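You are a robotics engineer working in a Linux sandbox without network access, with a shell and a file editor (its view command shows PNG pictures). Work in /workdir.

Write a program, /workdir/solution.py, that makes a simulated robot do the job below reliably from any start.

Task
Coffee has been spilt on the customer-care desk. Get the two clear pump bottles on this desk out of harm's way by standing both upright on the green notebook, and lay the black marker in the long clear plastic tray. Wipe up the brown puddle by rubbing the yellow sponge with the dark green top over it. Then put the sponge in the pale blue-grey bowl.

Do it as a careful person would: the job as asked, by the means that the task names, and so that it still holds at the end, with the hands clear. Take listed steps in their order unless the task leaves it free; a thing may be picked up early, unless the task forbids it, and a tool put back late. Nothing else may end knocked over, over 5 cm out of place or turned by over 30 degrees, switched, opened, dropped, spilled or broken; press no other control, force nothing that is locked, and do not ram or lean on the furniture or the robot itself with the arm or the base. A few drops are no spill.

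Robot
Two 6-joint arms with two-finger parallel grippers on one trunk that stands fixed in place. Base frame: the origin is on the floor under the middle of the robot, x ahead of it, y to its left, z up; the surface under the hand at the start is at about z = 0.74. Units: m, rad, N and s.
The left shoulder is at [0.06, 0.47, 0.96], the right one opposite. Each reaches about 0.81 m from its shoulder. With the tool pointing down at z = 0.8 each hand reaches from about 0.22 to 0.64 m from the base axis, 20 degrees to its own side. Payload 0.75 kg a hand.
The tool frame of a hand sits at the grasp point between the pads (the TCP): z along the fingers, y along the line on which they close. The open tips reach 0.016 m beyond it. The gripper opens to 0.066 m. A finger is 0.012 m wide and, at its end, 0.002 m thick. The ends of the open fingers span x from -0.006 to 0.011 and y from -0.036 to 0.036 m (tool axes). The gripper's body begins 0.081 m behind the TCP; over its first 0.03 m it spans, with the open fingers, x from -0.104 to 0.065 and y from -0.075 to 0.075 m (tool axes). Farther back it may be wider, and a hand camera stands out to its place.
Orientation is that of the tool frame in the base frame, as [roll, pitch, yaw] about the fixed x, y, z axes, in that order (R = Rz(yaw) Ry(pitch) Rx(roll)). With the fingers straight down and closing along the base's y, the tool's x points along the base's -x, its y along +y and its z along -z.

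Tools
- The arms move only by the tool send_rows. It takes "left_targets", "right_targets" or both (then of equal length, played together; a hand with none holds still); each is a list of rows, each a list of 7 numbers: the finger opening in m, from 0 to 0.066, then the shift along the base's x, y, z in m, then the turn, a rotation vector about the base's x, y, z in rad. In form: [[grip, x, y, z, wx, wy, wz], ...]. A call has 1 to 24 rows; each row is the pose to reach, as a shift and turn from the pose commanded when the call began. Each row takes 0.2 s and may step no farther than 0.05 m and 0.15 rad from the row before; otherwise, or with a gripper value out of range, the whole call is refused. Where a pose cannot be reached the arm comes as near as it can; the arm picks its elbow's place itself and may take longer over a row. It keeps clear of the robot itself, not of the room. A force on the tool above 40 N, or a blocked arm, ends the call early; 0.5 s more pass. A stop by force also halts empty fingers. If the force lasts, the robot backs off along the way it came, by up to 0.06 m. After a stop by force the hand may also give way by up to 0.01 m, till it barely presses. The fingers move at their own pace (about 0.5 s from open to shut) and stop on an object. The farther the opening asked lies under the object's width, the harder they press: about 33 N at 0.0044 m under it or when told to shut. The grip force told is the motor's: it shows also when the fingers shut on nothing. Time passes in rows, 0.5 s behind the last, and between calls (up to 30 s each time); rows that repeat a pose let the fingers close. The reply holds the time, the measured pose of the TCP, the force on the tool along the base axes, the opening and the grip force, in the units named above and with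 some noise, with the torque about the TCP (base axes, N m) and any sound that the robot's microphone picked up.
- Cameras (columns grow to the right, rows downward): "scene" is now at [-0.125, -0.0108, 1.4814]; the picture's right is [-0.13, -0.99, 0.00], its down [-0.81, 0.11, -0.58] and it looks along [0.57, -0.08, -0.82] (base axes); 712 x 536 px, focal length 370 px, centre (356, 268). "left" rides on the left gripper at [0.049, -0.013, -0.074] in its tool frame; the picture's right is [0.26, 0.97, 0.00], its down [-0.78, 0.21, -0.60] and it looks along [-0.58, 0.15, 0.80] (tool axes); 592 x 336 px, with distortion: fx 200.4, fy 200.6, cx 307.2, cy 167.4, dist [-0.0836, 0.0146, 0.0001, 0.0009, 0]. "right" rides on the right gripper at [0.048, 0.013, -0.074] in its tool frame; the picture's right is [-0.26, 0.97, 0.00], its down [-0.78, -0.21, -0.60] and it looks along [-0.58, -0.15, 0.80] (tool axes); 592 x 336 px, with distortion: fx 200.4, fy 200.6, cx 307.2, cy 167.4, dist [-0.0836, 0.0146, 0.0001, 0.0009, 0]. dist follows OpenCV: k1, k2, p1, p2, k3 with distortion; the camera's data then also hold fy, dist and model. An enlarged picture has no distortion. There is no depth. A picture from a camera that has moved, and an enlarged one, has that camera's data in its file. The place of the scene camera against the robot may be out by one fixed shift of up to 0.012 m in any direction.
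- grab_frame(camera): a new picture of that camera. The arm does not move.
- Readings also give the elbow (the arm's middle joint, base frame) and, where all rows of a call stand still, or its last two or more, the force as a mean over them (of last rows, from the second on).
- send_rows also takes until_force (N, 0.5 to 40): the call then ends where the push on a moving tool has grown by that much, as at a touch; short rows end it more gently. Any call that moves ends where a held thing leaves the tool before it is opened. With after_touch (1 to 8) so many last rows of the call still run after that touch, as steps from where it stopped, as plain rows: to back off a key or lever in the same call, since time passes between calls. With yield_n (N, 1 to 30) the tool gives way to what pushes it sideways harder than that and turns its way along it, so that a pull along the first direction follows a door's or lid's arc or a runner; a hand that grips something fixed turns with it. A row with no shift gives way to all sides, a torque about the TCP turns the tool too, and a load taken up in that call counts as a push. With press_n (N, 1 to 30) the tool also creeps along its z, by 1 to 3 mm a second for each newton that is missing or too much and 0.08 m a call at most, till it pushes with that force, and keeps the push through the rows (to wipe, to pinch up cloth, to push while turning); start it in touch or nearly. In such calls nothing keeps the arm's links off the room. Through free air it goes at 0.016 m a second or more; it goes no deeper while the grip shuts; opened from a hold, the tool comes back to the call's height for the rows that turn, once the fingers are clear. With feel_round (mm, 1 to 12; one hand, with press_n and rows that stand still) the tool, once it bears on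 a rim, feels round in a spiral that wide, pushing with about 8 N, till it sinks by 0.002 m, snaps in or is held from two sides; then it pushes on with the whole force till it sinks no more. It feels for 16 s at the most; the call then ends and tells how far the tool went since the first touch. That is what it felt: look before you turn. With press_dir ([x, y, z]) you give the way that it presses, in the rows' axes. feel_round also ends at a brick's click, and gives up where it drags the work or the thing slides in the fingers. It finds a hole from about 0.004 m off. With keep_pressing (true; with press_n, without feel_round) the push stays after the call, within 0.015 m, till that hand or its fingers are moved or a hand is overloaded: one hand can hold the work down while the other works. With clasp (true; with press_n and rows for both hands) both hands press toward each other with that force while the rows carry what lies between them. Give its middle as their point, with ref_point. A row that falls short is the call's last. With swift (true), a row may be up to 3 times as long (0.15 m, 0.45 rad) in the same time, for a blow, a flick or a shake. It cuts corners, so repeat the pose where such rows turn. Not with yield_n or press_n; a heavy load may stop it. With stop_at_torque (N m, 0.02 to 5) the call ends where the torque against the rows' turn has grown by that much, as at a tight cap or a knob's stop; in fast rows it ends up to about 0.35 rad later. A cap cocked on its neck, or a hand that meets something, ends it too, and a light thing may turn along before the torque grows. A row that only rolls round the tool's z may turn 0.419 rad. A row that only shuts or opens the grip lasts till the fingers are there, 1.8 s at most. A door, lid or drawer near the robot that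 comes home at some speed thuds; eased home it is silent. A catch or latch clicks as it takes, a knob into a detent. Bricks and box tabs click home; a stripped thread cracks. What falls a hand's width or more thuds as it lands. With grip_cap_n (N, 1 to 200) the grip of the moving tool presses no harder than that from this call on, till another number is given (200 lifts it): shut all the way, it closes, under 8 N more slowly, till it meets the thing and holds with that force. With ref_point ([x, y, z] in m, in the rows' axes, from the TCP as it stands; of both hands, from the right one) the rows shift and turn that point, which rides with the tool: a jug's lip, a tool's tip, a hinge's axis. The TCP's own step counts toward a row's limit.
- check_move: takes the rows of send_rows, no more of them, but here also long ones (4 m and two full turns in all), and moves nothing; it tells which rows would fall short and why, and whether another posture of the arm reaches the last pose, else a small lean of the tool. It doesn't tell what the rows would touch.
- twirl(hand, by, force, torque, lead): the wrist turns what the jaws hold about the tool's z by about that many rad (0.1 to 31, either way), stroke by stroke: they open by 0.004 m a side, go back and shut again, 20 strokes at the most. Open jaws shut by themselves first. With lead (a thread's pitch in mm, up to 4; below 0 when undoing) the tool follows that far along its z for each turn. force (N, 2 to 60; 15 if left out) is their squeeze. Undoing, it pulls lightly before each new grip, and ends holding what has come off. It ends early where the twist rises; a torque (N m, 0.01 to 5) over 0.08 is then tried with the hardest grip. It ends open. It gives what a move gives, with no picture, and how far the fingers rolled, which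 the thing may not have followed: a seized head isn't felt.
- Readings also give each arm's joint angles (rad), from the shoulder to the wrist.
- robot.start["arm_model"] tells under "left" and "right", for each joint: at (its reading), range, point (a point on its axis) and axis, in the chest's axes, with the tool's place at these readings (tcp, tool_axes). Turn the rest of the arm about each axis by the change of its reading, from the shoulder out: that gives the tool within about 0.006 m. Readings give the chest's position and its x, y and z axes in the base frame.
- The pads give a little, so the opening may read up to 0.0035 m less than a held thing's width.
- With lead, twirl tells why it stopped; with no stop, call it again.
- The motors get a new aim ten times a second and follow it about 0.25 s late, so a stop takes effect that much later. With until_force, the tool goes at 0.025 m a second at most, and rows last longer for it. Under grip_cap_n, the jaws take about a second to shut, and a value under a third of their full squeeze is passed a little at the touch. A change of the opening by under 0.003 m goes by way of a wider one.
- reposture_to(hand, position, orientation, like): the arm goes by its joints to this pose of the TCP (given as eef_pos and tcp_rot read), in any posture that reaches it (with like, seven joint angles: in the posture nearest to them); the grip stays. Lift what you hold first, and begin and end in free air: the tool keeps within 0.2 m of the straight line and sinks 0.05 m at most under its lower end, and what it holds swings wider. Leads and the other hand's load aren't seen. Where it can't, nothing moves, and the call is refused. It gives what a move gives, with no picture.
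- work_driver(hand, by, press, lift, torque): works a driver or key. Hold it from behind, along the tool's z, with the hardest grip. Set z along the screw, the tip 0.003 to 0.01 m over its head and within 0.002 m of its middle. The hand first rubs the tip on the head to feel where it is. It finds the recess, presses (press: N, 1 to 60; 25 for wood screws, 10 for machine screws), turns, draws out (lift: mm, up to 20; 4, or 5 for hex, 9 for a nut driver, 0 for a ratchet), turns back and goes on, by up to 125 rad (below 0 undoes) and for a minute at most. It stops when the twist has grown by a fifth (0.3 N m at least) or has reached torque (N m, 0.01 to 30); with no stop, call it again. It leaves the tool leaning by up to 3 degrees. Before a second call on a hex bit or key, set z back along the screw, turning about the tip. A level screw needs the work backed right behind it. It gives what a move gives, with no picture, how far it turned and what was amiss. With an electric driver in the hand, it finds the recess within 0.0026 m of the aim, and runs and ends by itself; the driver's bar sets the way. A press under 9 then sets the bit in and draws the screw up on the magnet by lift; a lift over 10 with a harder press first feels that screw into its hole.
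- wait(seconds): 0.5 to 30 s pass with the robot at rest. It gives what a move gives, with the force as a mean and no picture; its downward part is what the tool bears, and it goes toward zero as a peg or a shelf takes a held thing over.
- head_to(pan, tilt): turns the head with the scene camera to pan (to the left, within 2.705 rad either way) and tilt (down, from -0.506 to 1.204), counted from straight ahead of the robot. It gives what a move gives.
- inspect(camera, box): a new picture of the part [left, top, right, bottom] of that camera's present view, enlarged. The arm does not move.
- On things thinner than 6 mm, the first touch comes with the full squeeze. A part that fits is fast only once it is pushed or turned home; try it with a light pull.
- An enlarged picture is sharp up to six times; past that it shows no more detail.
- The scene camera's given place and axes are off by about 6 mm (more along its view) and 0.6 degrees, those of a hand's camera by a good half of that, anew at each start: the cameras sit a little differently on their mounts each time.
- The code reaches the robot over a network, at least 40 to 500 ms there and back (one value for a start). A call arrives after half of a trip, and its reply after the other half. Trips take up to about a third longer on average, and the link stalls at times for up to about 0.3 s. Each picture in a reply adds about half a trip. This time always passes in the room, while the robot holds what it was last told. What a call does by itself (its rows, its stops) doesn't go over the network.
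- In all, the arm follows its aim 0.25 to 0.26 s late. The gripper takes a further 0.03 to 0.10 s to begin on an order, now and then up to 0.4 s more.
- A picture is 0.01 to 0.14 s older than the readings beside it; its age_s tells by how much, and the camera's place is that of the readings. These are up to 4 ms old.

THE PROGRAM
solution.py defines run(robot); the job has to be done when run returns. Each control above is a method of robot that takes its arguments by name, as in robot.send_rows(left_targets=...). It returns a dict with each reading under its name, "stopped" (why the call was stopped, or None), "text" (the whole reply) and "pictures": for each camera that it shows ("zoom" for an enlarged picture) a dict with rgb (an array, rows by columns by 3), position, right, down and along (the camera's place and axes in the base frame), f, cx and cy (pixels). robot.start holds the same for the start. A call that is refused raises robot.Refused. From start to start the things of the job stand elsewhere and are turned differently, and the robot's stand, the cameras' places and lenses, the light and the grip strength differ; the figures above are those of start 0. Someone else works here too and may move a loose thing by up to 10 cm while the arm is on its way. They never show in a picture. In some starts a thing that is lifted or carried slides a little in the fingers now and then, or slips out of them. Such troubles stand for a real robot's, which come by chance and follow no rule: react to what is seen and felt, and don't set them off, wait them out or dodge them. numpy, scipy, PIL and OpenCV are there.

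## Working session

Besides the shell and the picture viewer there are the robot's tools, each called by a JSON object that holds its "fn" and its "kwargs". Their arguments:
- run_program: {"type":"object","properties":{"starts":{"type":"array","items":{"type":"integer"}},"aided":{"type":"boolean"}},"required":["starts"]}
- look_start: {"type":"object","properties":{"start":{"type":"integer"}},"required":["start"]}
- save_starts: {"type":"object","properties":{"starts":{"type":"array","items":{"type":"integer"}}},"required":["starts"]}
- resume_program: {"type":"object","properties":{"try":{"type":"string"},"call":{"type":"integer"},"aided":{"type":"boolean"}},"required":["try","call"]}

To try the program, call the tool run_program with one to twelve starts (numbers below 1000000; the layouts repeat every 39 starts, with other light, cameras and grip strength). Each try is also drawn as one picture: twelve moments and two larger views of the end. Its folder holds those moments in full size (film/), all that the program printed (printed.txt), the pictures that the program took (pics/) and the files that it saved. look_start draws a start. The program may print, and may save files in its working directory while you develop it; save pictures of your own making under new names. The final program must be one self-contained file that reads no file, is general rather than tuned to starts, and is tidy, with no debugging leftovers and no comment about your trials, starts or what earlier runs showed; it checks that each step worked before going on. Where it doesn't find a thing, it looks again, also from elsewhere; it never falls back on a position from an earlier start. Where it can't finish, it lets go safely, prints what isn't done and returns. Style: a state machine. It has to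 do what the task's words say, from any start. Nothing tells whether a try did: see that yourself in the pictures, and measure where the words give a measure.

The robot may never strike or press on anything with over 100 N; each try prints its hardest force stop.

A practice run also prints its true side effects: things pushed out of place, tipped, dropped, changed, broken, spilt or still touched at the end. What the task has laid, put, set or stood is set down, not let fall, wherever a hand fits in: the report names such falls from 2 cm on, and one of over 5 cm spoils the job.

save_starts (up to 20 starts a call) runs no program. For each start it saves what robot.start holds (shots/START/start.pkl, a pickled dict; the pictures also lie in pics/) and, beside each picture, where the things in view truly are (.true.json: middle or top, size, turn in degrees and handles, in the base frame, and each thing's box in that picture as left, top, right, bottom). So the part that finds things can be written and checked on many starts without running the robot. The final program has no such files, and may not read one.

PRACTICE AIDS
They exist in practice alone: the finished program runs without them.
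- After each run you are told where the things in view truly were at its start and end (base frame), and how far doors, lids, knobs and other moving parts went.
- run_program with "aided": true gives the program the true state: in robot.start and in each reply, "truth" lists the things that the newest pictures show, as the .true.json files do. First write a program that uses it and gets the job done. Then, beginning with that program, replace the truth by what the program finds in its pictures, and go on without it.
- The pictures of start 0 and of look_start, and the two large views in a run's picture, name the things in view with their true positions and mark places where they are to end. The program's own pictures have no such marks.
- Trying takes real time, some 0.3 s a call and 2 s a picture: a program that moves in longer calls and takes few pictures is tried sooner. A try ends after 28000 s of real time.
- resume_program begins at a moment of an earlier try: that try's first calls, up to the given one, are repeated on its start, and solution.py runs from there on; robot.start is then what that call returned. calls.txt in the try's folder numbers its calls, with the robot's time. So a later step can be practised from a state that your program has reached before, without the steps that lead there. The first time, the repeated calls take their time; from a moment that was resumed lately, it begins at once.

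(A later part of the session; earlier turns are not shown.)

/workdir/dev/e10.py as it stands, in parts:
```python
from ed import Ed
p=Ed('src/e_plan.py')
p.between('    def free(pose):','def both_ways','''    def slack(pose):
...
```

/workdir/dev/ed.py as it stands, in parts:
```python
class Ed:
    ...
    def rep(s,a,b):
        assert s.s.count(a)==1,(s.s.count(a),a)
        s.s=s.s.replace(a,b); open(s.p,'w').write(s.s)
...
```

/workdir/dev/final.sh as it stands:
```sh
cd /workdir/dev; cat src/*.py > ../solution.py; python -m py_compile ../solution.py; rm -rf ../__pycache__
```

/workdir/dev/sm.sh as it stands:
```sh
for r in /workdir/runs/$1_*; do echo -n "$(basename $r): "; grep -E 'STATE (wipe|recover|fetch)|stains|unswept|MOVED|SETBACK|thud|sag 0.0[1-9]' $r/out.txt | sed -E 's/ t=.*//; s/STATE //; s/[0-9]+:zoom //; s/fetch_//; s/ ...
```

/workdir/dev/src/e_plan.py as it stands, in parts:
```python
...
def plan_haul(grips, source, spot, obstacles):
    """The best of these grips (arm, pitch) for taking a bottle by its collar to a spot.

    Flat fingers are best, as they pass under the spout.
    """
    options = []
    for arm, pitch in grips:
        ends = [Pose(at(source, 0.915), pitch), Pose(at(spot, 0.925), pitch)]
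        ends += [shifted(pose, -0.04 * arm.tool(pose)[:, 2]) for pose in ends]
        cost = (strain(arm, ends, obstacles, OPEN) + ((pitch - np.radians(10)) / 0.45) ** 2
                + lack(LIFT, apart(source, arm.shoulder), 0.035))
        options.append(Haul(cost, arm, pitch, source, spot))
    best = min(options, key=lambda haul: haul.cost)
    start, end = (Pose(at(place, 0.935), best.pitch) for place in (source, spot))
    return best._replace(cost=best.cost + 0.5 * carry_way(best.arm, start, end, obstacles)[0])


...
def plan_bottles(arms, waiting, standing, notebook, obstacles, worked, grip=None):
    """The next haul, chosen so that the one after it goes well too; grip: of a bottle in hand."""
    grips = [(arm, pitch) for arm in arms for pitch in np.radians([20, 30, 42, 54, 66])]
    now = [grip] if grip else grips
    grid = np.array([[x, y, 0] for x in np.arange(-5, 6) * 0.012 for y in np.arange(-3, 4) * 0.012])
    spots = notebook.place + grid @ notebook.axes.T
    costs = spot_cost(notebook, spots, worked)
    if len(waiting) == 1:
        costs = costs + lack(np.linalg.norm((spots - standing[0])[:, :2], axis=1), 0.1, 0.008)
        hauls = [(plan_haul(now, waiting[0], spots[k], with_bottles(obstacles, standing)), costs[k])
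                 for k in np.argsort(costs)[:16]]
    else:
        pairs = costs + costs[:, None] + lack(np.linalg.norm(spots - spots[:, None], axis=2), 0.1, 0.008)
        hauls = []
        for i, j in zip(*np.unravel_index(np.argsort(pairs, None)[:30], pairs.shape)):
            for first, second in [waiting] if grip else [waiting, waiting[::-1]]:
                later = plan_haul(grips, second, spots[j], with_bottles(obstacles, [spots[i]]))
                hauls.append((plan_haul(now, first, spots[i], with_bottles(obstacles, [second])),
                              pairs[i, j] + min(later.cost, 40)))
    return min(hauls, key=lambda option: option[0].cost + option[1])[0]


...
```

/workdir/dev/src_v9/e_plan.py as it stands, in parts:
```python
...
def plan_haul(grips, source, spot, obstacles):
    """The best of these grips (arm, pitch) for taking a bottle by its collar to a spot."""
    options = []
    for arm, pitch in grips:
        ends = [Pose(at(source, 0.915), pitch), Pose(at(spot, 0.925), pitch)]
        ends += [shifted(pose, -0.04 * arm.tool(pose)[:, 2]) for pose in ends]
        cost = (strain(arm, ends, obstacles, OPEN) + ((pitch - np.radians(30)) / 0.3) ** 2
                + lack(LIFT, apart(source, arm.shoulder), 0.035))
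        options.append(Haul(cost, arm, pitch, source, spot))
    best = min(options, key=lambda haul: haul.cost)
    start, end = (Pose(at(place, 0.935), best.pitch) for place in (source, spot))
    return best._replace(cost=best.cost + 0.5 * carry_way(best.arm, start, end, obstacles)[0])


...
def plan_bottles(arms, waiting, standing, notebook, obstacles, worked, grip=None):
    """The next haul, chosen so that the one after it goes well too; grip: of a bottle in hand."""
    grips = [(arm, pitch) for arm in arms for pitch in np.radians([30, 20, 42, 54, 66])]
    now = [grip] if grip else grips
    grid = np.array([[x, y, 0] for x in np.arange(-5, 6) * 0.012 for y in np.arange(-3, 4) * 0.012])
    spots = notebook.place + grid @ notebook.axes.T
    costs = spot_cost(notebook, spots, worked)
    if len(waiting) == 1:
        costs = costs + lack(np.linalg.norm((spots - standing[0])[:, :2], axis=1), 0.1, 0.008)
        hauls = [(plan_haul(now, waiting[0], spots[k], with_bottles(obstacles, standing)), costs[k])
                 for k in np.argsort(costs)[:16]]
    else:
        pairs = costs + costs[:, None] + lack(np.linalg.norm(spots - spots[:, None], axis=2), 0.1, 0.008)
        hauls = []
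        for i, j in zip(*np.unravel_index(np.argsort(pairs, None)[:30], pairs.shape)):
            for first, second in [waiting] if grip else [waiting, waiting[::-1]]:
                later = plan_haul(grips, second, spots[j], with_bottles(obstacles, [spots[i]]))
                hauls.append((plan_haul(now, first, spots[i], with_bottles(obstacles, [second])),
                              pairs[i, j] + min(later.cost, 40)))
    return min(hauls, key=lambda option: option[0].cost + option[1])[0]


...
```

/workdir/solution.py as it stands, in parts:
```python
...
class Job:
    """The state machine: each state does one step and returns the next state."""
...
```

```bash
cd /workdir/dev; cp -r src src_v9; python - <<'EOF'
from ed import Ed
e=Ed('src/e_plan.py')
e.rep('''    """The best of these grips (arm, pitch) for taking a bottle by its collar to a spot."""
''','''    """The best of these grips (arm, pitch) for taking a bottle by its collar to a spot.

    Flat fingers are best, as they pass under the spout.
    """
''')
e.rep('((pitch - np.radians(30)) / 0.3) ** 2','((pitch - np.radians(10)) / 0.45) ** 2')
e.rep('np.radians([30, 20, 42, 54, 66])','np.radians([20, 30, 42, 54, 66])')
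EOF
cat > probe_b.py <<'EOF'


Job.fetch_marker=lambda s:None
EOF
cat src/*.py spy.py probe_b.py > ../solution.py; ls -d ../runs/0[23]*_start{38,116,5,122}
```

```text
../runs/023_start5
../runs/034_start38
../runs/039_start116ls: cannot access '../runs/0[23]*_start122': No such file or directory
```

{"fn": "run_program", "kwargs": {"starts": [1033,1023,116,38], "aided": true}}

```text
start 1033: the program ran to its end; ended at 174 s after 96 calls; force stops 0; side effects: sponge was laid on the spill, not wiped over it; picture: runs/055_start1033/film.png
truly, at the start (base frame, m): front sanitizer bottle middle [0.467, -0.032, 0.835], turned -144.0 degrees; notebook middle [0.288, 0.099, 0.746], turned 21.0 degrees; back sanitizer bottle middle [0.624, -0.134, 0.831], turned -23.0 degrees; marker middle [0.43, -0.333, 0.749], turned -180.0 degrees; acrylic pen tray top [0.353, -0.43, 0.743], turned -180.0 degrees; sponge middle [0.251, -0.094, 0.756]; plastic bowl middle [0.293, -0.274, 0.768], turned 32.0 degrees; mug middle [0.54, 0.63, 0.787], turned 20.0 degrees; coaching phone speaker key middle [0.591, 0.731, 0.78], slid to 0.0 (shut 0.0, open 0.002); coaching phone mute key middle [0.608, 0.731, 0.801], slid to 0.0 (shut 0.0, open 0.002); coaching phone hold key middle [0.626, 0.731, 0.823], slid to 0.0 (shut 0.0, open 0.002); coaching phone hash key middle [0.591, 0.765, 0.78], slid to 0.0 (shut 0.0, open 0.002); coaching phone nine key middle [0.603, 0.765, 0.795], slid to 0.0 (shut 0.0, open 0.002); coaching phone six key middle [0.615, 0.765, 0.809], slid to 0.0 (shut 0.0, open 0.002); coaching phone three key middle [0.626, 0.765, 0.823], slid to 0.0 (shut 0.0, open 0.002); coaching phone zero key middle [0.591, 0.786, 0.78], slid to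 0.0 (shut 0.0, open 0.002)
truly, at the end (base frame, m): front sanitizer bottle middle [0.263, 0.142, 0.848], turned -153.0 degrees; notebook middle [0.288, 0.099, 0.746], turned 21.0 degrees; back sanitizer bottle middle [0.347, 0.068, 0.844], turned 7.0 degrees; marker middle [0.43, -0.333, 0.749], turned -180.0 degrees; acrylic pen tray top [0.353, -0.43, 0.743], turned -180.0 degrees; sponge middle [0.251, -0.094, 0.756]; plastic bowl middle [0.293, -0.274, 0.768], turned 32.0 degrees; acrylic pen tray middle [0.353, -0.43, 0.764], turned -180.0 degrees; marker cap middle [0.429, -0.38, 0.75], turned -180.0 degrees; mug middle [0.54, 0.63, 0.787], turned 20.0 degrees; control key middle [0.541, -0.434, 0.754], slid to 0.0 (shut 0.0, open 0.003); front sanitizer bottle pump middle [0.264, 0.146, 0.963], slid to -0.0 (shut 0.0, open 0.013); function key middle [0.561, -0.448, 0.754], slid to 0.0 (shut 0.0, open 0.003); shift key middle [0.56, -0.424, 0.755], slid to 0.0 (shut 0.0, open 0.003); alt key middle [0.58, -0.461, 0.754], slid to 0.0 (shut 0.0, open 0.003); caps key middle [0.566, -0.406, 0.756], slid to 0.0 (shut 0.0, open 0.003)
truly, parts that move: coaching phone speaker key slides from 0 (shut) to 2 (open) mm: 0 at the start, 0 to 0 on the way, 0 at the end; coaching phone mute key slides from 0 (shut) to 2 (open) mm: 0 at the start, 0 to 0 on the way, 0 at the end; coaching phone hold key slides from 0 (shut) to 2 (open) mm: 0 at the start, 0 to 0 on the way, 0 at the end; coaching phone hash key slides from 0 (shut) to 2 (open) mm: 0 at the start, 0 to 0 on the way, 0 at the end; coaching phone nine key slides from 0 (shut) to 2 (open) mm: 0 at the start, 0 to 0 on the way, 0 at the end; coaching phone six key slides from 0 (shut) to 2 (open) mm: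 0 at the start, 0 to 0 on the way, 0 at the end; coaching phone three key slides from 0 (shut) to 2 (open) mm: 0 at the start, 0 to 0 on the way, 0 at the end; coaching phone zero key slides from 0 (shut) to 2 (open) mm: 0 at the start, 0 to 0 on the way, 0 at the end

start 1023: the program ran to its end; ended at 173 s after 99 calls; force stops 0; side effects: sponge was laid on the spill, not wiped over it; picture: runs/055_start1023/film.png
truly, at the start (base frame, m): front sanitizer bottle middle [0.529, -0.003, 0.835], turned 121.0 degrees; notebook middle [0.351, 0.107, 0.746], turned 166.0 degrees; back sanitizer bottle middle [0.672, -0.138, 0.831], turned 155.0 degrees; marker middle [0.48, -0.283, 0.749], turned -180.0 degrees; acrylic pen tray top [0.402, -0.38, 0.743], turned 180.0 degrees; sponge middle [0.325, -0.075, 0.756]; plastic bowl middle [0.34, -0.21, 0.768], turned 180.0 degrees; mug middle [0.59, 0.68, 0.787], turned 20.0 degrees; front sanitizer bottle pump middle [0.533, -0.004, 0.95], slid to -0.0 (shut 0.0, open 0.013); acrylic pen tray middle [0.402, -0.38, 0.764], turned 180.0 degrees; back sanitizer bottle pump middle [0.668, -0.137, 0.942], slid to -0.0 (shut 0.0, open 0.013); marker cap middle [0.479, -0.331, 0.75], turned -180.0 degrees; coaching phone speaker key middle [0.641, 0.781, 0.78], slid to 0.0 (shut 0.0, open 0.002); coaching phone mute key middle [0.659, 0.781, 0.801], slid to 0.0 (shut 0.0, open 0.002); coaching phone hold key middle [0.677, 0.781, 0.823], slid to 0.0 (shut 0.0, open 0.002); coaching phone hash key middle [0.641, 0.815, 0.78], slid to 0.0 (shut 0.0, open 0.002)
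truly, at the end (base frame, m): front sanitizer bottle middle [0.368, 0.153, 0.848], turned 120.0 degrees; notebook middle [0.351, 0.107, 0.746], turned 166.0 degrees; back sanitizer bottle middle [0.322, 0.064, 0.844], turned -169.0 degrees; marker middle [0.48, -0.283, 0.749], turned -180.0 degrees; acrylic pen tray top [0.402, -0.38, 0.743], turned 180.0 degrees; sponge middle [0.325, -0.075, 0.756]; plastic bowl middle [0.34, -0.21, 0.768], turned 180.0 degrees; acrylic pen tray middle [0.402, -0.38, 0.764], turned 180.0 degrees; front sanitizer bottle pump middle [0.372, 0.152, 0.963], slid to -0.0 (shut 0.0, open 0.013); marker cap middle [0.479, -0.331, 0.75], turned -180.0 degrees; mug middle [0.59, 0.68, 0.787], turned 20.0 degrees; control key middle [0.591, -0.384, 0.754], slid to 0.0 (shut 0.0, open 0.003); ticket card middle [0.57, 0.37, 0.74], turned -87.0 degrees
truly, parts that move: front sanitizer bottle pump slides from 0 (shut) to 13 (open) mm: -0 at the start, -0 to -0 on the way, -0 at the end; back sanitizer bottle pump slides from 0 (shut) to 13 (open) mm: -0 at the start, -0 to -0 on the way, -0 at the end; coaching phone speaker key slides from 0 (shut) to 2 (open) mm: 0 at the start, 0 to 0 on the way, 0 at the end; coaching phone mute key slides from 0 (shut) to 2 (open) mm: 0 at the start, 0 to 0 on the way, 0 at the end; coaching phone hold key slides from 0 (shut) to 2 (open) mm: 0 at the start, 0 to 0 on the way, 0 at the end; coaching phone hash key slides from 0 (shut) to 2 (open) mm: 0 at the start, 0 to 0 on the way, 0 at the end; control key slides from 0 (shut) to 3 (open) mm: 0 at the start, 0 to 0 on the way, 0 at the end; tick key slides from 0 (shut) to 3 (open) mm: 0 at the start, 0 to 0 on the way, 0 at the end

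start 116: the program ran to its end; ended at 202 s after 96 calls; force stops 0; side effects: sponge was laid on the spill, not wiped over it; picture: runs/055_start116/film.png
truly, at the start (base frame, m): front sanitizer bottle middle [0.558, 0.029, 0.835], turned -161.0 degrees; notebook middle [0.358, 0.216, 0.746], turned 124.0 degrees; back sanitizer bottle middle [0.553, -0.088, 0.831], turned -101.0 degrees; marker middle [0.48, -0.283, 0.749], turned -180.0 degrees; acrylic pen tray top [0.402, -0.38, 0.743], turned 180.0 degrees; sponge middle [0.282, -0.055, 0.756]; plastic bowl middle [0.34, -0.21, 0.768], turned 180.0 degrees; front sanitizer bottle pump middle [0.56, 0.033, 0.95], slid to -0.0 (shut 0.0, open 0.013); back sanitizer bottle pump middle [0.553, -0.092, 0.942], slid to -0.0 (shut 0.0, open 0.013); acrylic pen tray middle [0.402, -0.38, 0.764], turned 180.0 degrees; marker cap middle [0.479, -0.331, 0.75], turned -180.0 degrees; extension card middle [0.56, 0.21, 0.74], turned -94.0 degrees; control key middle [0.591, -0.384, 0.754], slid to 0.0 (shut 0.0, open 0.003); caps key middle [0.616, -0.356, 0.756], slid to 0.0 (shut 0.0, open 0.003); shift key middle [0.609, -0.374, 0.755], slid to 0.0 (shut 0.0, open 0.003); tab key middle [0.625, -0.339, 0.757], slid to 0.0 (shut 0.0, open 0.003)
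truly, at the end (base frame, m): front sanitizer bottle middle [0.391, 0.256, 0.848], turned -153.0 degrees; notebook middle [0.358, 0.216, 0.746], turned 124.0 degrees; back sanitizer bottle middle [0.323, 0.172, 0.844], turned -69.0 degrees; marker middle [0.48, -0.283, 0.749], turned -180.0 degrees; acrylic pen tray top [0.402, -0.38, 0.743], turned 180.0 degrees; sponge middle [0.282, -0.055, 0.756]; plastic bowl middle [0.34, -0.21, 0.768], turned 180.0 degrees; front sanitizer bottle pump middle [0.392, 0.26, 0.963], slid to -0.0 (shut 0.0, open 0.013); acrylic pen tray middle [0.402, -0.38, 0.764], turned 180.0 degrees; back sanitizer bottle pump middle [0.325, 0.168, 0.955], slid to -0.0 (shut 0.0, open 0.013); marker cap middle [0.479, -0.331, 0.75], turned -180.0 degrees; mug middle [0.59, 0.68, 0.787], turned 20.0 degrees; ticket card middle [0.57, 0.37, 0.74], turned -87.0 degrees
truly, parts that move: front sanitizer bottle pump slides from 0 (shut) to 13 (open) mm: -0 at the start, -0 to -0 on the way, -0 at the end; back sanitizer bottle pump slides from 0 (shut) to 13 (open) mm: -0 at the start, -0 to -0 on the way, -0 at the end; control key slides from 0 (shut) to 3 (open) mm: 0 at the start, 0 to 0 on the way, 0 at the end; caps key slides from 0 (shut) to 3 (open) mm: 0 at the start, 0 to 0 on the way, 0 at the end; shift key slides from 0 (shut) to 3 (open) mm: 0 at the start, 0 to 0 on the way, 0 at the end; tab key slides from 0 (shut) to 3 (open) mm: 0 at the start, 0 to 0 on the way, 0 at the end; function key slides from 0 (shut) to 3 (open) mm: 0 at the start, 0 to 0 on the way, 0 at the end; escape key slides from 0 (shut) to 3 (open) mm: 0 at the start, 0 to 0 on the way, 0 at the end

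start 38: the program ran to its end; ended at 172 s after 99 calls; force stops 0; side effects: sponge was laid on the spill, not wiped over it; picture: runs/055_start38/film.png
truly, at the start (base frame, m): front sanitizer bottle middle [0.558, 0.029, 0.835], turned -161.0 degrees; notebook middle [0.358, 0.216, 0.746], turned 124.0 degrees; back sanitizer bottle middle [0.553, -0.088, 0.831], turned -101.0 degrees; marker middle [0.48, -0.283, 0.749], turned -180.0 degrees; acrylic pen tray top [0.403, -0.38, 0.743], turned -180.0 degrees; sponge middle [0.282, -0.055, 0.756]; plastic bowl middle [0.34, -0.21, 0.768], turned -180.0 degrees; marker cap middle [0.479, -0.33, 0.75], turned -180.0 degrees; acrylic pen tray middle [0.403, -0.38, 0.764], turned -180.0 degrees; control key middle [0.591, -0.384, 0.754], slid to 0.0 (shut 0.0, open 0.003); shift key middle [0.61, -0.374, 0.755], slid to 0.0 (shut 0.0, open 0.003); caps key middle [0.616, -0.356, 0.756], slid to 0.0 (shut 0.0, open 0.003); function key middle [0.611, -0.398, 0.754], slid to 0.0 (shut 0.0, open 0.003); back sanitizer bottle pump middle [0.553, -0.092, 0.942], slid to -0.0 (shut 0.0, open 0.013); tab key middle [0.625, -0.338, 0.757], slid to 0.0 (shut 0.0, open 0.003); tick key middle [0.632, -0.32, 0.758], slid to 0.0 (shut 0.0, open 0.003)
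truly, at the end (base frame, m): front sanitizer bottle middle [0.391, 0.251, 0.848], turned -153.0 degrees; notebook middle [0.358, 0.216, 0.746], turned 124.0 degrees; back sanitizer bottle middle [0.326, 0.167, 0.844], turned -66.0 degrees; marker middle [0.48, -0.283, 0.749], turned -180.0 degrees; acrylic pen tray top [0.403, -0.38, 0.743], turned -180.0 degrees; sponge middle [0.282, -0.055, 0.756]; plastic bowl middle [0.34, -0.21, 0.768], turned -180.0 degrees; front sanitizer bottle pump middle [0.393, 0.255, 0.963], slid to -0.0 (shut 0.0, open 0.013); acrylic pen tray middle [0.403, -0.38, 0.764], turned -180.0 degrees; back sanitizer bottle pump middle [0.328, 0.163, 0.955], slid to -0.0 (shut 0.0, open 0.013); marker cap middle [0.479, -0.33, 0.75], turned -180.0 degrees; mug middle [0.59, 0.68, 0.787], turned 20.0 degrees; ticket card middle [0.57, 0.37, 0.74], turned -87.0 degrees; control key middle [0.591, -0.384, 0.754], slid to 0.0 (shut 0.0, open 0.003)
truly, parts that move: control key slides from 0 (shut) to 3 (open) mm: 0 at the start, 0 to 0 on the way, 0 at the end; shift key slides from 0 (shut) to 3 (open) mm: 0 at the start, 0 to 0 on the way, 0 at the end; caps key slides from 0 (shut) to 3 (open) mm: 0 at the start, 0 to 0 on the way, 0 at the end; function key slides from 0 (shut) to 3 (open) mm: 0 at the start, 0 to 0 on the way, 0 at the end; back sanitizer bottle pump slides from 0 (shut) to 13 (open) mm: -0 at the start, -0 to -0 on the way, -0 at the end; tab key slides from 0 (shut) to 3 (open) mm: 0 at the start, 0 to 0 on the way, 0 at the end; tick key slides from 0 (shut) to 3 (open) mm: 0 at the start, 0 to 0 on the way, 0 at the end; front sanitizer bottle pump slides from 0 (shut) to 13 (open) mm: -0 at the start, -0 to -0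 on the way, -0 at the end
```

```bash
cd /workdir/dev; sh final.sh; python t54.py 055; sh sm.sh 055
```

```text
43/p20:3>3(L38b)  43/p21:2>1(L38b)  52/p21:1>1(L19f)  53/p21:1>1(L9b)  77/p20:0>1(L38f)  77/p21:1>0(L38f)  
Counter({1: 2}) Counter({np.float64(20.0): 8})
055_start1023: bottle;bottle;
055_start1033: bottle;bottle;
055_start116: bottle;bottle;
055_start38: bottle;bottle;
```

```bash
cd /workdir; ls; ls dev dev/src; wc -l solution.py dev/src/*.py; cat dev/final.sh
```

```text
dev
pics
runs
shots
solution.py
start0
dev:
a.png
an1.pkl
an1.py
an2.py
an3.py
an4.pkl
an4.py
an5.py
an6.py
an7.py
b.png
b_arm_old.py
base0.py
boxcal.py
build.sh
common.py
e1.py
e10.py
e2.py
e3.py
e4.py
e5.py
e6.py
e7.py
e8.py
e9.py
ed.py
ehelp.py
fake.py
final.sh
lib.py
lp.py
lv.py
m0.png
m1.png
m2.png
m3.png
mont.py
mount_left.pkl
mount_right.pkl
p1.py
p2.py
p3.py
pa.py
pl.py
probe1.py
probe10.py
probe11.py
probe12.py
probe13.py
probe2.py
probe3.py
probe4.py
probe5.py
probe6.py
probe7.py
probe8.py
probe9.py
probe_b.py
probe_g.py
probe_loop.py
probe_t.py
pud.py
pv.py
sm.sh
solution_046.py
spy.py
src
src_v1
src_v2
src_v3
src_v4
src_v5
src_v6
src_v7
src_v8
src_v9
t1.py
t10.py
t11.py
t12.py
t13.py
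t14.py
t2.py
t20.py
t21.py
t22.py
t23.py
t24.py
t25.py
t26.py
t27.py
t28.py
t3.py
t30.py
t31.py
t32.py
t33.py
t34.py
t35.py
t36.py
t4.py
t5.py
t50.py
t51.py
t52.py
t53.py
t54.py
t6.py
t7.py
t8.py
t9.py
x005.npy

dev/src:
a_head.py
b_arm.py
c_see.py
d_eyes.py
e_plan.py
f_job.py
  1410 solution.py
    64 dev/src/a_head.py
   204 dev/src/b_arm.py
   288 dev/src/c_see.py
   142 dev/src/d_eyes.py
   245 dev/src/e_plan.py
   467 dev/src/f_job.py
  2820 total
cd /workdir/dev; cat src/*.py > ../solution.py; python -m py_compile ../solution.py; rm -rf ../__pycache__
```

```bash
cd /workdir; sed -n 1,520p solution.py
```

```text
"""Clear the customer-care desk and wipe up the coffee.

A state machine stands both pump bottles on the notebook, lays the marker in
the tray, wipes the puddle with the sponge and puts the sponge in the bowl.
The head camera finds the things and checks every step; the hand cameras guide
the last centimetres, since the arms' readings are only roughly true.
"""
from collections import Counter, namedtuple
from contextlib import suppress

import cv2
import numpy as np
from scipy.ndimage import map_coordinates
from scipy.spatial import KDTree
from scipy.spatial.transform import Rotation

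DESK = 0.74
UP = np.array([0.0, 0.0, 1.0])
OPEN = 0.066
FIRM, GENTLE = 200, 7.4           # caps on the grip's force
TIP = 0.016                       # the fingertips reach this far beyond the TCP
DOWN = np.pi / 2                  # pitch of a tool that points straight down


class Setback(Exception):
    """A step did not work out; the state machine decides how to go on."""


class Halt(Setback):
    """A move was cut short, but may go on: the load stirred, or an outstretched arm's friction passed for a push."""


def turn(vector):
    return cv2.Rodrigues(np.asarray(vector, float))[0]


def turn_vector(matrix):
    return Rotation.from_matrix(matrix).as_rotvec()


def unit(vectors):
    return vectors / np.linalg.norm(vectors, axis=-1, keepdims=True)


def level(angle):
    return np.array([np.cos(angle), np.sin(angle), 0.0])


def bearing(vector):
    return np.arctan2(vector[1], vector[0])


def wrap(angle, period=2 * np.pi):
    return (angle + period / 2) % period - period / 2


def at(place, z):
    return np.array([place[0], place[1], z])


def apart(a, b):
    return np.hypot(a[0] - b[0], a[1] - b[1])


# ---------------------------------------------------------------- the arms

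# pitch: how far the fingers point down; swing: how far their heading is turned from
# the line that leads out from the shoulder; roll: how far they lean to the side.
Pose = namedtuple("Pose", "place pitch swing roll", defaults=[0.0, 0.0])


def shifted(pose, shift):
    return pose._replace(place=pose.place + shift)


def lined(poses, step):
    """The straight ways through these poses in short steps, without the first pose."""
    path = []
    for a, b in zip(poses, poses[1:]):
        count = int(max(np.linalg.norm(b.place - a.place), abs(b.pitch - a.pitch) / 4,
                        abs(b.swing - a.swing) / 5, abs(b.roll - a.roll) / 4) / step) + 1
        path += [Pose(*(u + (v - u) * k / count for u, v in zip(a, b))) for k in range(1, count + 1)]
    return path


class Arm:
    """One arm and its gripper.

    The joints stick, so each is aimed beyond its goal by a lead that depends
    on its load and direction and is learnt from every free move.
    """

    UPPER, CRANK, FORE, HAND = 0.30585, 0.196, 0.3, 0.1998
    BENT = 0.3                    # a straighter wrist has to twist far for a small turn of the tool
    TOOL = np.array([[0.0, 0.0, 1.0], [0.0, 1.0, 0.0], [-1.0, 0.0, 0.0]])
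    LEAD = np.array([[-2.3, -11, 0, 0, -5.5, -3], [2.3, 1, 1, 0, 0.5, 3]]) * 1e-3
    LEAD_PER_NM = np.array([[0, -3.5, -3, 0, 0, 0], [0, -0.7, 0, 0, 0, 0]]) * 1e-3

    def __init__(self, robot, side):
        self.robot, self.side = robot, side
        outward = 1 if side == "left" else -1
        self.shoulder = np.array([0.06, 0.47 * outward, 0.96])
        self.rest = Pose(np.array([0.33, 0.52 * outward, 1.08]), DOWN)
        self.limits = np.delete(robot.start["arm_model"][side]["range"], 2, axis=0).T
        self.learnt = np.zeros((2, 6))
        self.grip, self.cap, self.load = OPEN, FIRM, 0.0
        self.setbacks = []
        self.read(robot.start)
        self.infer_aim()

    def read(self, reply):
        def value(name):
            return np.array(reply[f"{self.side}_{name}"])
        self.place, self.posture = value("eef_pos"), value("joint angles")
        self.axes = Rotation.from_euler("xyz", value("tcp_rot")).as_matrix()
        self.gap, self.squeeze = float(value("finger_gap")), float(value("gripper_force"))
        self.gripping = self.gap > 0.006 and self.squeeze > 0.6
        ahead, roll = unit(np.cross(self.axes[:, 1], UP)), np.arcsin(self.axes[2, 1])
        pitch = np.arctan2(-self.axes[:, 0] @ ahead, self.axes[:, 2] @ ahead)
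        pose = self.facing(self.place, pitch, bearing(ahead), roll if abs(roll) > 0.1 else 0.0)
        straight = pose.pitch < 1.0 and abs(pose.swing) < 0.1
        self.pose = pose._replace(swing=0.0) if straight else pose

    def facing(self, place, pitch, heading, roll=0.0):
        return Pose(place, pitch, wrap(heading - bearing(place - self.shoulder)), roll)

    def heading(self, pose):
        return bearing(pose.place - self.shoulder) + pose.swing

    def tool(self, pose):
        return turn(UP * self.heading(pose)) @ turn([pose.roll, 0, 0]) @ turn([0, pose.pitch, 0]) @ self.TOOL

    def wrist(self, pose):
        """The wrist's place from the shoulder."""
        return pose.place - self.HAND * self.tool(pose)[:, 2] - self.shoulder

    def stretch(self, pose):
        return np.linalg.norm(self.wrist(pose))

    def forward(self, q):
        """Place and axes of the tool at these joint angles."""
        waist = turn(UP * q[0])
        fore = waist @ turn([0, q[1] + q[2] - np.pi / 2, 0])
        axes = fore @ turn([q[3], 0, 0]) @ turn([0, q[4], 0]) @ turn([q[5], 0, 0]) @ self.TOOL
        upper = waist @ [np.sin(q[1] + self.CRANK), 0, np.cos(q[1] + self.CRANK)]
        place = self.shoulder + self.UPPER * upper + self.FORE * fore[:, 0] + self.HAND * axes[:, 2]
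        return place, axes

    def inverse(self, pose):
        wrist, a, b = self.wrist(pose), self.UPPER, self.FORE
        span = np.clip(np.linalg.norm(wrist), 0.1, 0.6)
        lean = (np.arctan2(np.hypot(*wrist[:2]), wrist[2])
                - np.arccos((a * a + span * span - b * b) / (2 * a * span)))
        bend = np.pi - np.arccos((a * a + b * b - span * span) / (2 * a * b))
        fore = turn(UP * bearing(wrist)) @ turn([0, lean + bend - np.pi / 2, 0])
        rest = fore.T @ self.tool(pose) @ self.TOOL.T
        twist = wrap(np.arctan2(rest[1, 0], -rest[2, 0]), np.pi)
        rest = turn([-twist, 0, 0]) @ rest
        return np.array([bearing(wrist), lean - self.CRANK, bend + self.CRANK, twist,
                         np.arctan2(-rest[2, 0], rest[0, 0]), np.arctan2(-rest[1, 2], rest[1, 1])])

    def leads(self, q):
        """How far beyond its goal each joint is aimed, going down (row 0) and up (row 1)."""
        upper, fore = np.sin(q[1] + self.CRANK), np.sin(q[1] + q[2])
        hand = fore * np.cos(q[4]) + np.cos(q[1] + q[2]) * np.sin(q[4]) * np.cos(q[3])
        torque = np.zeros(6)
        torque[4] = (0.9 + self.load * self.HAND) * hand
        torque[2] = (4.5 + self.load * self.FORE) * fore + torque[4]
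        torque[1] = (7.9 + self.load * self.UPPER) * upper + torque[2]
        return self.LEAD + self.LEAD_PER_NM * torque + self.learnt

    def infer_aim(self):
        """Reckon the aim from where the arm rests, as a stop leaves it unknown."""
        q = self.inverse(self.pose)
        place, axes = self.forward(q + self.leads(q).mean(0))
        self.aim, self.adrift = (place, axes @ self.tool(self.pose).T @ self.axes), True

    def anchor(self):
        """Command the reckoned aim outright, so that it is known, unless the wrist is too straight for that."""
        self.infer_aim()
        if abs(self.posture[5]) > self.BENT:
            angles = Rotation.from_matrix(self.aim[1]).as_euler("xyz")
            with suppress(self.robot.Refused):
                self.read(self.robot.reposture_to(hand=self.side, position=self.aim[0].tolist(),
                                                  orientation=angles.tolist(), like=self.posture.tolist()))
                self.adrift = False

    def play(self, aims, **options):
        """Send tool poses as rows, split so as to keep within a row's limits."""
        while aims:
            (place, axes), rows = self.aim, []
            while aims and len(rows) < 24:
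                shift, twist = aims[0][0] - place, turn_vector(aims[0][1] @ axes.T)
                parts = int(max(np.linalg.norm(shift) / 0.049, np.linalg.norm(twist) / 0.145)) + 1
                place, axes = aims.pop(0) if parts == 1 else (place + shift / parts, turn(twist / parts) @ axes)
                rows.append(np.r_[self.grip, place - self.aim[0], turn_vector(axes @ self.aim[1].T)].tolist())
            reply = self.robot.send_rows(**{f"{self.side}_targets": rows}, **options)
            self.read(reply)
            self.aim, why = (place, axes), reply["stopped"]
            if why or "out of reach" in reply["text"]:
                self.infer_aim()
            if why:
                raise (Halt if "left the tool" in why or self.stretch(self.pose) > 0.55 else Setback)(why)

    def follow(self, path, learn):
        """Run through joint angles, then slacken so that the arm stays where it is."""
        start = reached = self.inverse(self.pose)
        way, aims = np.zeros(6), []
        for q in path:
            step = np.where(abs(q - reached) > 0.0015, q - reached, 0.0)
            way = np.where(step != 0, np.sign(step), way)
            low, high = self.leads(q)
            lead = (low + high) / 2 + way * (high - low) / 2
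            if not aims:
                aims.append(reached + lead)
            reached = reached + step
            aims.append(reached + lead)
        aims += [aims[-1]] * 2 + [reached + self.leads(reached).mean(0)]
        self.play([self.forward(q) for q in aims])
        if learn and self.adrift:
            self.anchor()
        elif learn:
            end = self.inverse(self.pose)
            miss = np.clip(reached - end, -0.012, 0.012) * np.where(abs(end - start) < 0.0015, 1.0, 0.4)
            for j in (0, 1, 2, 4):
                self.learnt[int(way[j] > 0), j] += miss[j] * abs(way[j])
            self.learnt = np.clip(self.learnt, -0.025, 0.025)

    def go(self, *poses, step=0.025, learn=True):
        """Move through poses. After a halt, go on if the fingers hold what they held before."""
        if max(self.stretch(pose) for pose in poses) > 0.597:
            raise Setback(f"the {self.side} arm cannot reach there")
        path, gap, gripping = lined([self.pose, *poses], step), self.gap, self.gripping
        for _ in range(len(path) + 8):
            with suppress(Halt):
                return self.follow([self.inverse(pose) for pose in path], learn)
            self.jaws(self.grip, self.cap)
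            if gripping and (not self.gripping or self.gap < gap - 0.005):
                raise Halt("the load has slipped")
            path = path[np.argmin([np.linalg.norm(pose.place - self.place) for pose in path]):]
        raise Setback(f"the {self.side} arm keeps being halted")

    def settle(self, pose, within=0.002):
        """Go to a pose and correct until the reading is near enough."""
        for _ in range(4):
            self.go(pose, step=0.01)
            if np.linalg.norm(self.place - pose.place) < within:
                break

    def lower(self, pose, lowest, give=0.004):
        """Sink from a pose until something holds the tool up; tell whether it does."""
        height, held = pose.place[2], False
        while height > lowest and not held:
            height, before = max(height - 0.005, lowest), self.place[2]
            self.go(pose._replace(place=at(pose.place, height)), step=0.005, learn=False)
            held = self.place[2] - height > give and before - self.place[2] < 0.003
        self.go(self.pose, learn=False)
        return held

    def jaws(self, opening, cap=FIRM):
        """Set the fingers and their greatest force; if their hold comes loose meanwhile, set them again."""
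        self.grip, self.cap = opening, cap
        for _ in range(10):
            with suppress(Halt):
                return self.play([self.aim] * 2, grip_cap_n=cap)
        raise Setback("the fingers get no hold")


# ---------------------------------------------------------------- pictures

class View:
    """A picture with its camera."""

    def __init__(self, picture, shift=0.0):
        self.rgb = cv2.GaussianBlur(np.asarray(picture["rgb"], np.float32), (0, 0), 0.6)
        self.eye = np.array(picture["position"]) + shift
        self.axes = np.array([picture["right"], picture["down"], picture["along"]]).T
        self.focal = np.array([picture["f"], picture.get("fy", picture["f"])])
        self.centre = np.array([picture["cx"], picture["cy"]]) - 0.5
        self.bend = picture.get("dist")
        self.bright = np.percentile(self.rgb[..., 1], 85)
        self.pale = self.rgb.min(2) > 0.5 * self.bright

    def pixels(self, points):
        """Columns and rows at which these points show."""
        local = self.axes.T @ np.reshape(points, (-1, 3)).T - (self.eye @ self.axes)[:, None]
        flat = local[:2] / np.maximum(local[2], 1e-3)
        if self.bend is not None:
            square = np.minimum((flat * flat).sum(0), 5.0)
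            flat *= 1 + self.bend[0] * square + self.bend[1] * square * square
        return (flat * self.focal[:, None] + self.centre[:, None]).reshape(2, *np.shape(points)[:-1])

    def sample(self, image, points):
        """The image's values where these points show; NaN outside it."""
        return map_coordinates(image, self.pixels(points)[::-1], order=1, cval=np.nan)

    def grain(self, place):
        """The size of a pixel at this place."""
        return np.linalg.norm(place - self.eye) / self.focal[0]

    def ratio(self, a, b):
        """How much stronger one colour channel is than another, compared with the pale desk."""
        ratio = np.log((self.rgb[..., a] + 15) / (self.rgb[..., b] + 15))
        return ratio - (np.median(ratio[self.pale]) if self.pale.any() else 0)


def ramp(value, low, high):
    return np.clip((value - low) / (high - low), 0, 1)


def green(view):
    return ramp(view.ratio(1, 0), 0.03, 0.16) * ramp(view.ratio(1, 0) + view.ratio(1, 2), 0.08, 0.26)


def yellow(view):
    return ramp(view.ratio(1, 2), 0.25, 0.5) * ramp(view.ratio(0, 1), -0.1, 0.0)


def brown(view):
    return ramp(view.ratio(0, 1), 0.08, 0.28) * ramp(view.ratio(1, 2), 0.0, 0.2)


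def foam(view):
    """The sponge's foam, also when coffee has dulled it."""
    return ramp(yellow(view), 0.0, 0.5) * ramp(brown(view), 1.0, 0.6)


def spongy(view):
    return cv2.morphologyEx(np.maximum(green(view), foam(view)), cv2.MORPH_CLOSE, np.ones((5, 5)))


def black(view):
    """Black things, with their lettering and glints filled in."""
    shade = view.rgb.max(2) / view.bright - 2 * np.clip(view.ratio(2, 0), 0, 0.1)
    mask = ramp(shade, 0.58, 0.3) * ramp(abs(view.ratio(0, 1)), 0.35, 0.2)
    return cv2.morphologyEx(mask, cv2.MORPH_CLOSE, cv2.getStructuringElement(cv2.MORPH_ELLIPSE, (11, 11)))


def dark(view):
    return -np.log(view.rgb.max(2) + 30)


def pale_blue(view):
    return ramp(view.ratio(2, 0), 0.0, 0.2) * ramp(view.rgb.min(2) / view.bright, 0.25, 0.45)


def white(view):
    return (np.minimum(view.ratio(2, 0), 0.2) * 4
            + np.log((view.rgb.min(2) + 30) / (view.bright + 30)) * 3 + 1)


def light(view):
    return np.log(view.rgb[..., 2] + 30) * 10


def plain(view, image, points, steps):
    """How far the image falls off across each point by its step."""
    return np.nan_to_num(view.sample(image, points - steps) - view.sample(image, points + steps))


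def shaded(view, image, points, steps):
    """The same for a thing that may be in shadow: any edge counts that runs along its outline."""
    fall = plain(view, image, points, steps)
    along = plain(view, image, points, np.cross(steps, unit(points - view.eye)))
    return np.maximum(fall, -0.3 * fall) - abs(along)


def wire(view, image, points, steps):
    """The same for a thin line, from which the image falls off to both sides."""
    beside = np.maximum(view.sample(image, points - steps), view.sample(image, points + steps))
    return np.nan_to_num(view.sample(image, points) - beside)


# ---------------------------------------------------------------- the things

def drum(radius, low, high):
    ring = np.array([level(a) for a in np.linspace(0, 2 * np.pi, 32, endpoint=False)]) * radius
    return np.vstack([ring + UP * low, ring + UP * high])


def rod(radius, start, end):
    return drum(radius, start, end)[:, ::-1]


def slab(length, width, low, high, corner=0.0):
    return np.vstack([drum(corner, low, high)[::2] + [x * (length / 2 - corner), y * (width / 2 - corner), 0]
                      for x in (-1, 1) for y in (-1, 1)])


# parts: convex pieces about an origin that lies `height` over the desk, x along
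# the thing; tint: what sets it off; period: the turn after which it looks the
# same; stride: the step of a search; least: the lowest score of a true match;
# edge: how its outline shows.
Thing = namedtuple("Thing", "name parts height tint period stride least edge", defaults=[plain])
PUMP = Thing("bottle", [drum(0.016, -0.01, 0.01), drum(0.0058, 0.0, 0.035), drum(0.0073, 0.0305, 0.046),
                        drum(0.012, 0.0435, 0.0485)], 0.17, white, 0, 0.003, 0.48, shaded)
NOTEBOOK = Thing("notebook", [slab(0.21, 0.149, -0.011, 0)], 0.012, green, np.pi, 0.012, 0.22)
SPONGE = Thing("sponge", [slab(0.094, 0.0645, -0.006, 0, 0.009)], 0.032, green, np.pi, 0.008, 0.42)
TIPPED_SPONGE = Thing("sponge", [slab(0.094, 0.064, -0.015, 0.015, 0.009)[:, [0, 2, 1]]], 0.033, spongy,
                      np.pi, 0.01, 0.45)
MARKER = Thing("marker", [rod(0.0087, -0.059, 0.03), rod(0.0102, 0.018, 0.059)], 0.009, black,
               2 * np.pi, 0.005, 0.45)
TRAY = Thing("tray", [slab(0.213, 0.056, 0, 0)], 0.048, light, np.pi, 0.005, 0.6, wire)
BOWL = Thing("bowl", [drum(0.079, 0, 0)], 0.056, pale_blue, 0, 0.01, 0.25)
THINGS = PUMP, NOTEBOOK, MARKER, TRAY, SPONGE, BOWL
FINGER = np.vstack([slab(0.0096, 0.0017, TIP, TIP) + [0.003, 0.034, 0],
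                    slab(0.0218, 0.0144, -0.015, -0.015) + [0.0036, 0.0404, 0]])
OPEN_FINGERS = Thing("fingers", [FINGER, FINGER * [1, -1, 1]], 0, dark, 0, 0.005, 0.4)


class Sighting(namedtuple("Sighting", "place axes score")):
    @property
    def heading(self):
        return bearing(self.axes[:, 0])


def outline(parts, eye, count):
    """Points on the outline of convex parts seen from the eye, and the ways out of it."""
    ahead = unit(np.vstack(parts).mean(0) - eye)
    side = unit(np.cross(ahead, [0.6, 0.5, 0.62]))

    def flat(points):
        rays = points - eye
        return np.float32(rays @ np.c_[side, np.cross(ahead, side)] / (rays @ ahead)[:, None] * 1000)

    hulls = [part[cv2.convexHull(flat(part), returnPoints=False)[:, 0]] for part in parts]
    spacing = cv2.arcLength(cv2.convexHull(flat(np.vstack(hulls))), True) / count
    points, outward = [], []
    for hull in hulls:
        ring = np.vstack([hull, hull[:1]])
        run = np.r_[0, np.cumsum(np.linalg.norm(np.diff(flat(ring), axis=0), axis=1))]
        marks = np.arange(spacing / 2, run[-1], spacing)
        edge = np.searchsorted(run, marks) - 1
        along = np.diff(ring, axis=0)[edge]
        spots = ring[edge] + along * ((marks - run[edge]) / np.diff(run)[edge])[:, None]
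        others = [flat(other) for other in hulls if other is not hull]
        free = [all(cv2.pointPolygonTest(other, spot.tolist(), False) < 0 for other in others)
                for spot in flat(spots)]
        points.append(spots[free])
        outward.append(unit(np.cross(along, spots - eye))[free])
    return np.vstack(points), np.vstack(outward)


def scan(view, image, thing, centre, reach):
    """The likeliest poses of a thing on a grid about the centre."""
    stride = thing.stride
    grid = np.meshgrid(*[np.arange(-(r // stride), r // stride + 1) * stride for r in reach])
    places = centre + np.stack(grid, -1).reshape(-1, 3)
    crest = cv2.dilate(image, np.ones((2 * int(0.6 * stride / view.grain(centre) + 0.5) + 1,) * 2))
    if thing.tint in (white, black) and reach[0] > 0.1:
        places = places[view.sample(crest, places) > 0.3]
    corners = np.vstack(thing.parts)
    eye = UP * 10 if thing.period and np.ptp(corners[:, 2]) < 0.03 else view.eye - centre
    if thing.period:
        turns = np.arange(0, thing.period, 1.3 * stride / abs(corners).max())
        headings = np.tile(turns[:, None], len(places))
    else:
        turns, headings = [bearing(centre - view.eye)], bearing((places - view.eye).T)[None]
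    scores = []
    for heading, row in zip(turns, headings):
        points, outward = outline(thing.parts, eye @ turn(UP * heading), 28 if thing.period else 48)
        axes = Rotation.from_rotvec(np.outer(row[:1] if thing.period else row, -UP)).as_matrix()
        fall = thing.edge(view, crest if thing.edge is wire else image, places[:, None] + points @ axes,
                          outward @ axes * stride * (2 if thing.edge is wire else 0.9))
        scores.append(np.tanh(2 * fall).mean(1))
    scores, guesses = np.array(scores), []
    while len(guesses) < 8 and scores.size and scores.max() > 0.1:
        row, best = np.unravel_index(scores.argmax(), scores.shape)
        guesses.append(Sighting(places[best], turn(UP * headings[row, best]), scores[row, best]))
        alike = abs(wrap(headings - headings[row, best])) < 0.5
        scores[alike & (np.linalg.norm(places - places[best], axis=1) < 6 * stride)] = 0
    return guesses


def refine(view, image, thing, guess, give):
    """Pull an outline onto the picture's edges; give: how freely it shifts and turns."""
    place, axes = guess.place, guess.axes
    grain, moved = view.grain(place), np.zeros(6)
    margin = max(1.5 * grain, 0.003) if thing.edge is wire else max(1.2 * grain, 0.001)
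    for share in (1.5, 1.2, 0.8, 0.5, 0.3, 0.3):
        span = max(share * thing.stride, 2 * grain)
        points, outward = (a @ axes.T for a in outline(thing.parts, (view.eye - place) @ axes, 120))
        offsets = np.linspace(-span, span, 25)
        fall = thing.edge(view, image, place + points[:, None] + outward[:, None] * offsets[:, None],
                          outward[:, None] * margin)
        fall = fall * (1 - 0.4 * (offsets / span) ** 2)
        edges, clear = offsets[fall.argmax(1)], ramp(fall.max(1), 0.05, 0.5)
        slopes = np.c_[outward, np.cross(points, outward)] * give
        change = np.zeros(6)
        for _ in range(5):
            weight = clear / (1 + ((edges - slopes @ change) / (0.3 * span)) ** 2) / span ** 2
            change = np.linalg.solve(slopes.T * weight @ slopes + np.eye(6),
                                     slopes.T * weight @ edges - moved)
        moved += change
        place, axes = place + (change * give)[:3], turn((change * give)[3:]) @ axes
    return Sighting(place, axes, np.tanh(2 * fall[:, abs(offsets) <= margin].max(1)).mean())


def vetted(view, image, thing, fit):
    """A match, scored down as far as its outline is not filled out or stands out from nothing."""
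    if thing.edge is wire:
        return fit
    points, outward = (a @ fit.axes.T for a in outline(thing.parts, (view.eye - fit.place) @ fit.axes, 120))
    inner, outer = (view.sample(image, fit.place + points + outward * thing.stride * k) for k in (-1.2, 1.5))
    filled = (inner > np.fmax(outer + 0.1, 0.25)).sum() / max(np.isfinite(inner).sum(), 1)
    return fit._replace(score=fit.score * filled)


FLAT = np.array([0.05, 0.05, 0, 0, 0, 0.5])
LOOSE = np.array([0.05, 0.05, 0.01, 0.04, 0.04, 0.5])
TUMBLING = np.array([0.05, 0.05, 0.05, 0.5, 0.5, 0.5])


def distinct(fits):
    """One match for each place, the best first."""
    found = []
    for fit in sorted(fits, key=lambda fit: -fit.score):
        if all(apart(fit.place, other.place) > 0.045 for other in found):
            found.append(fit)
    return found
```

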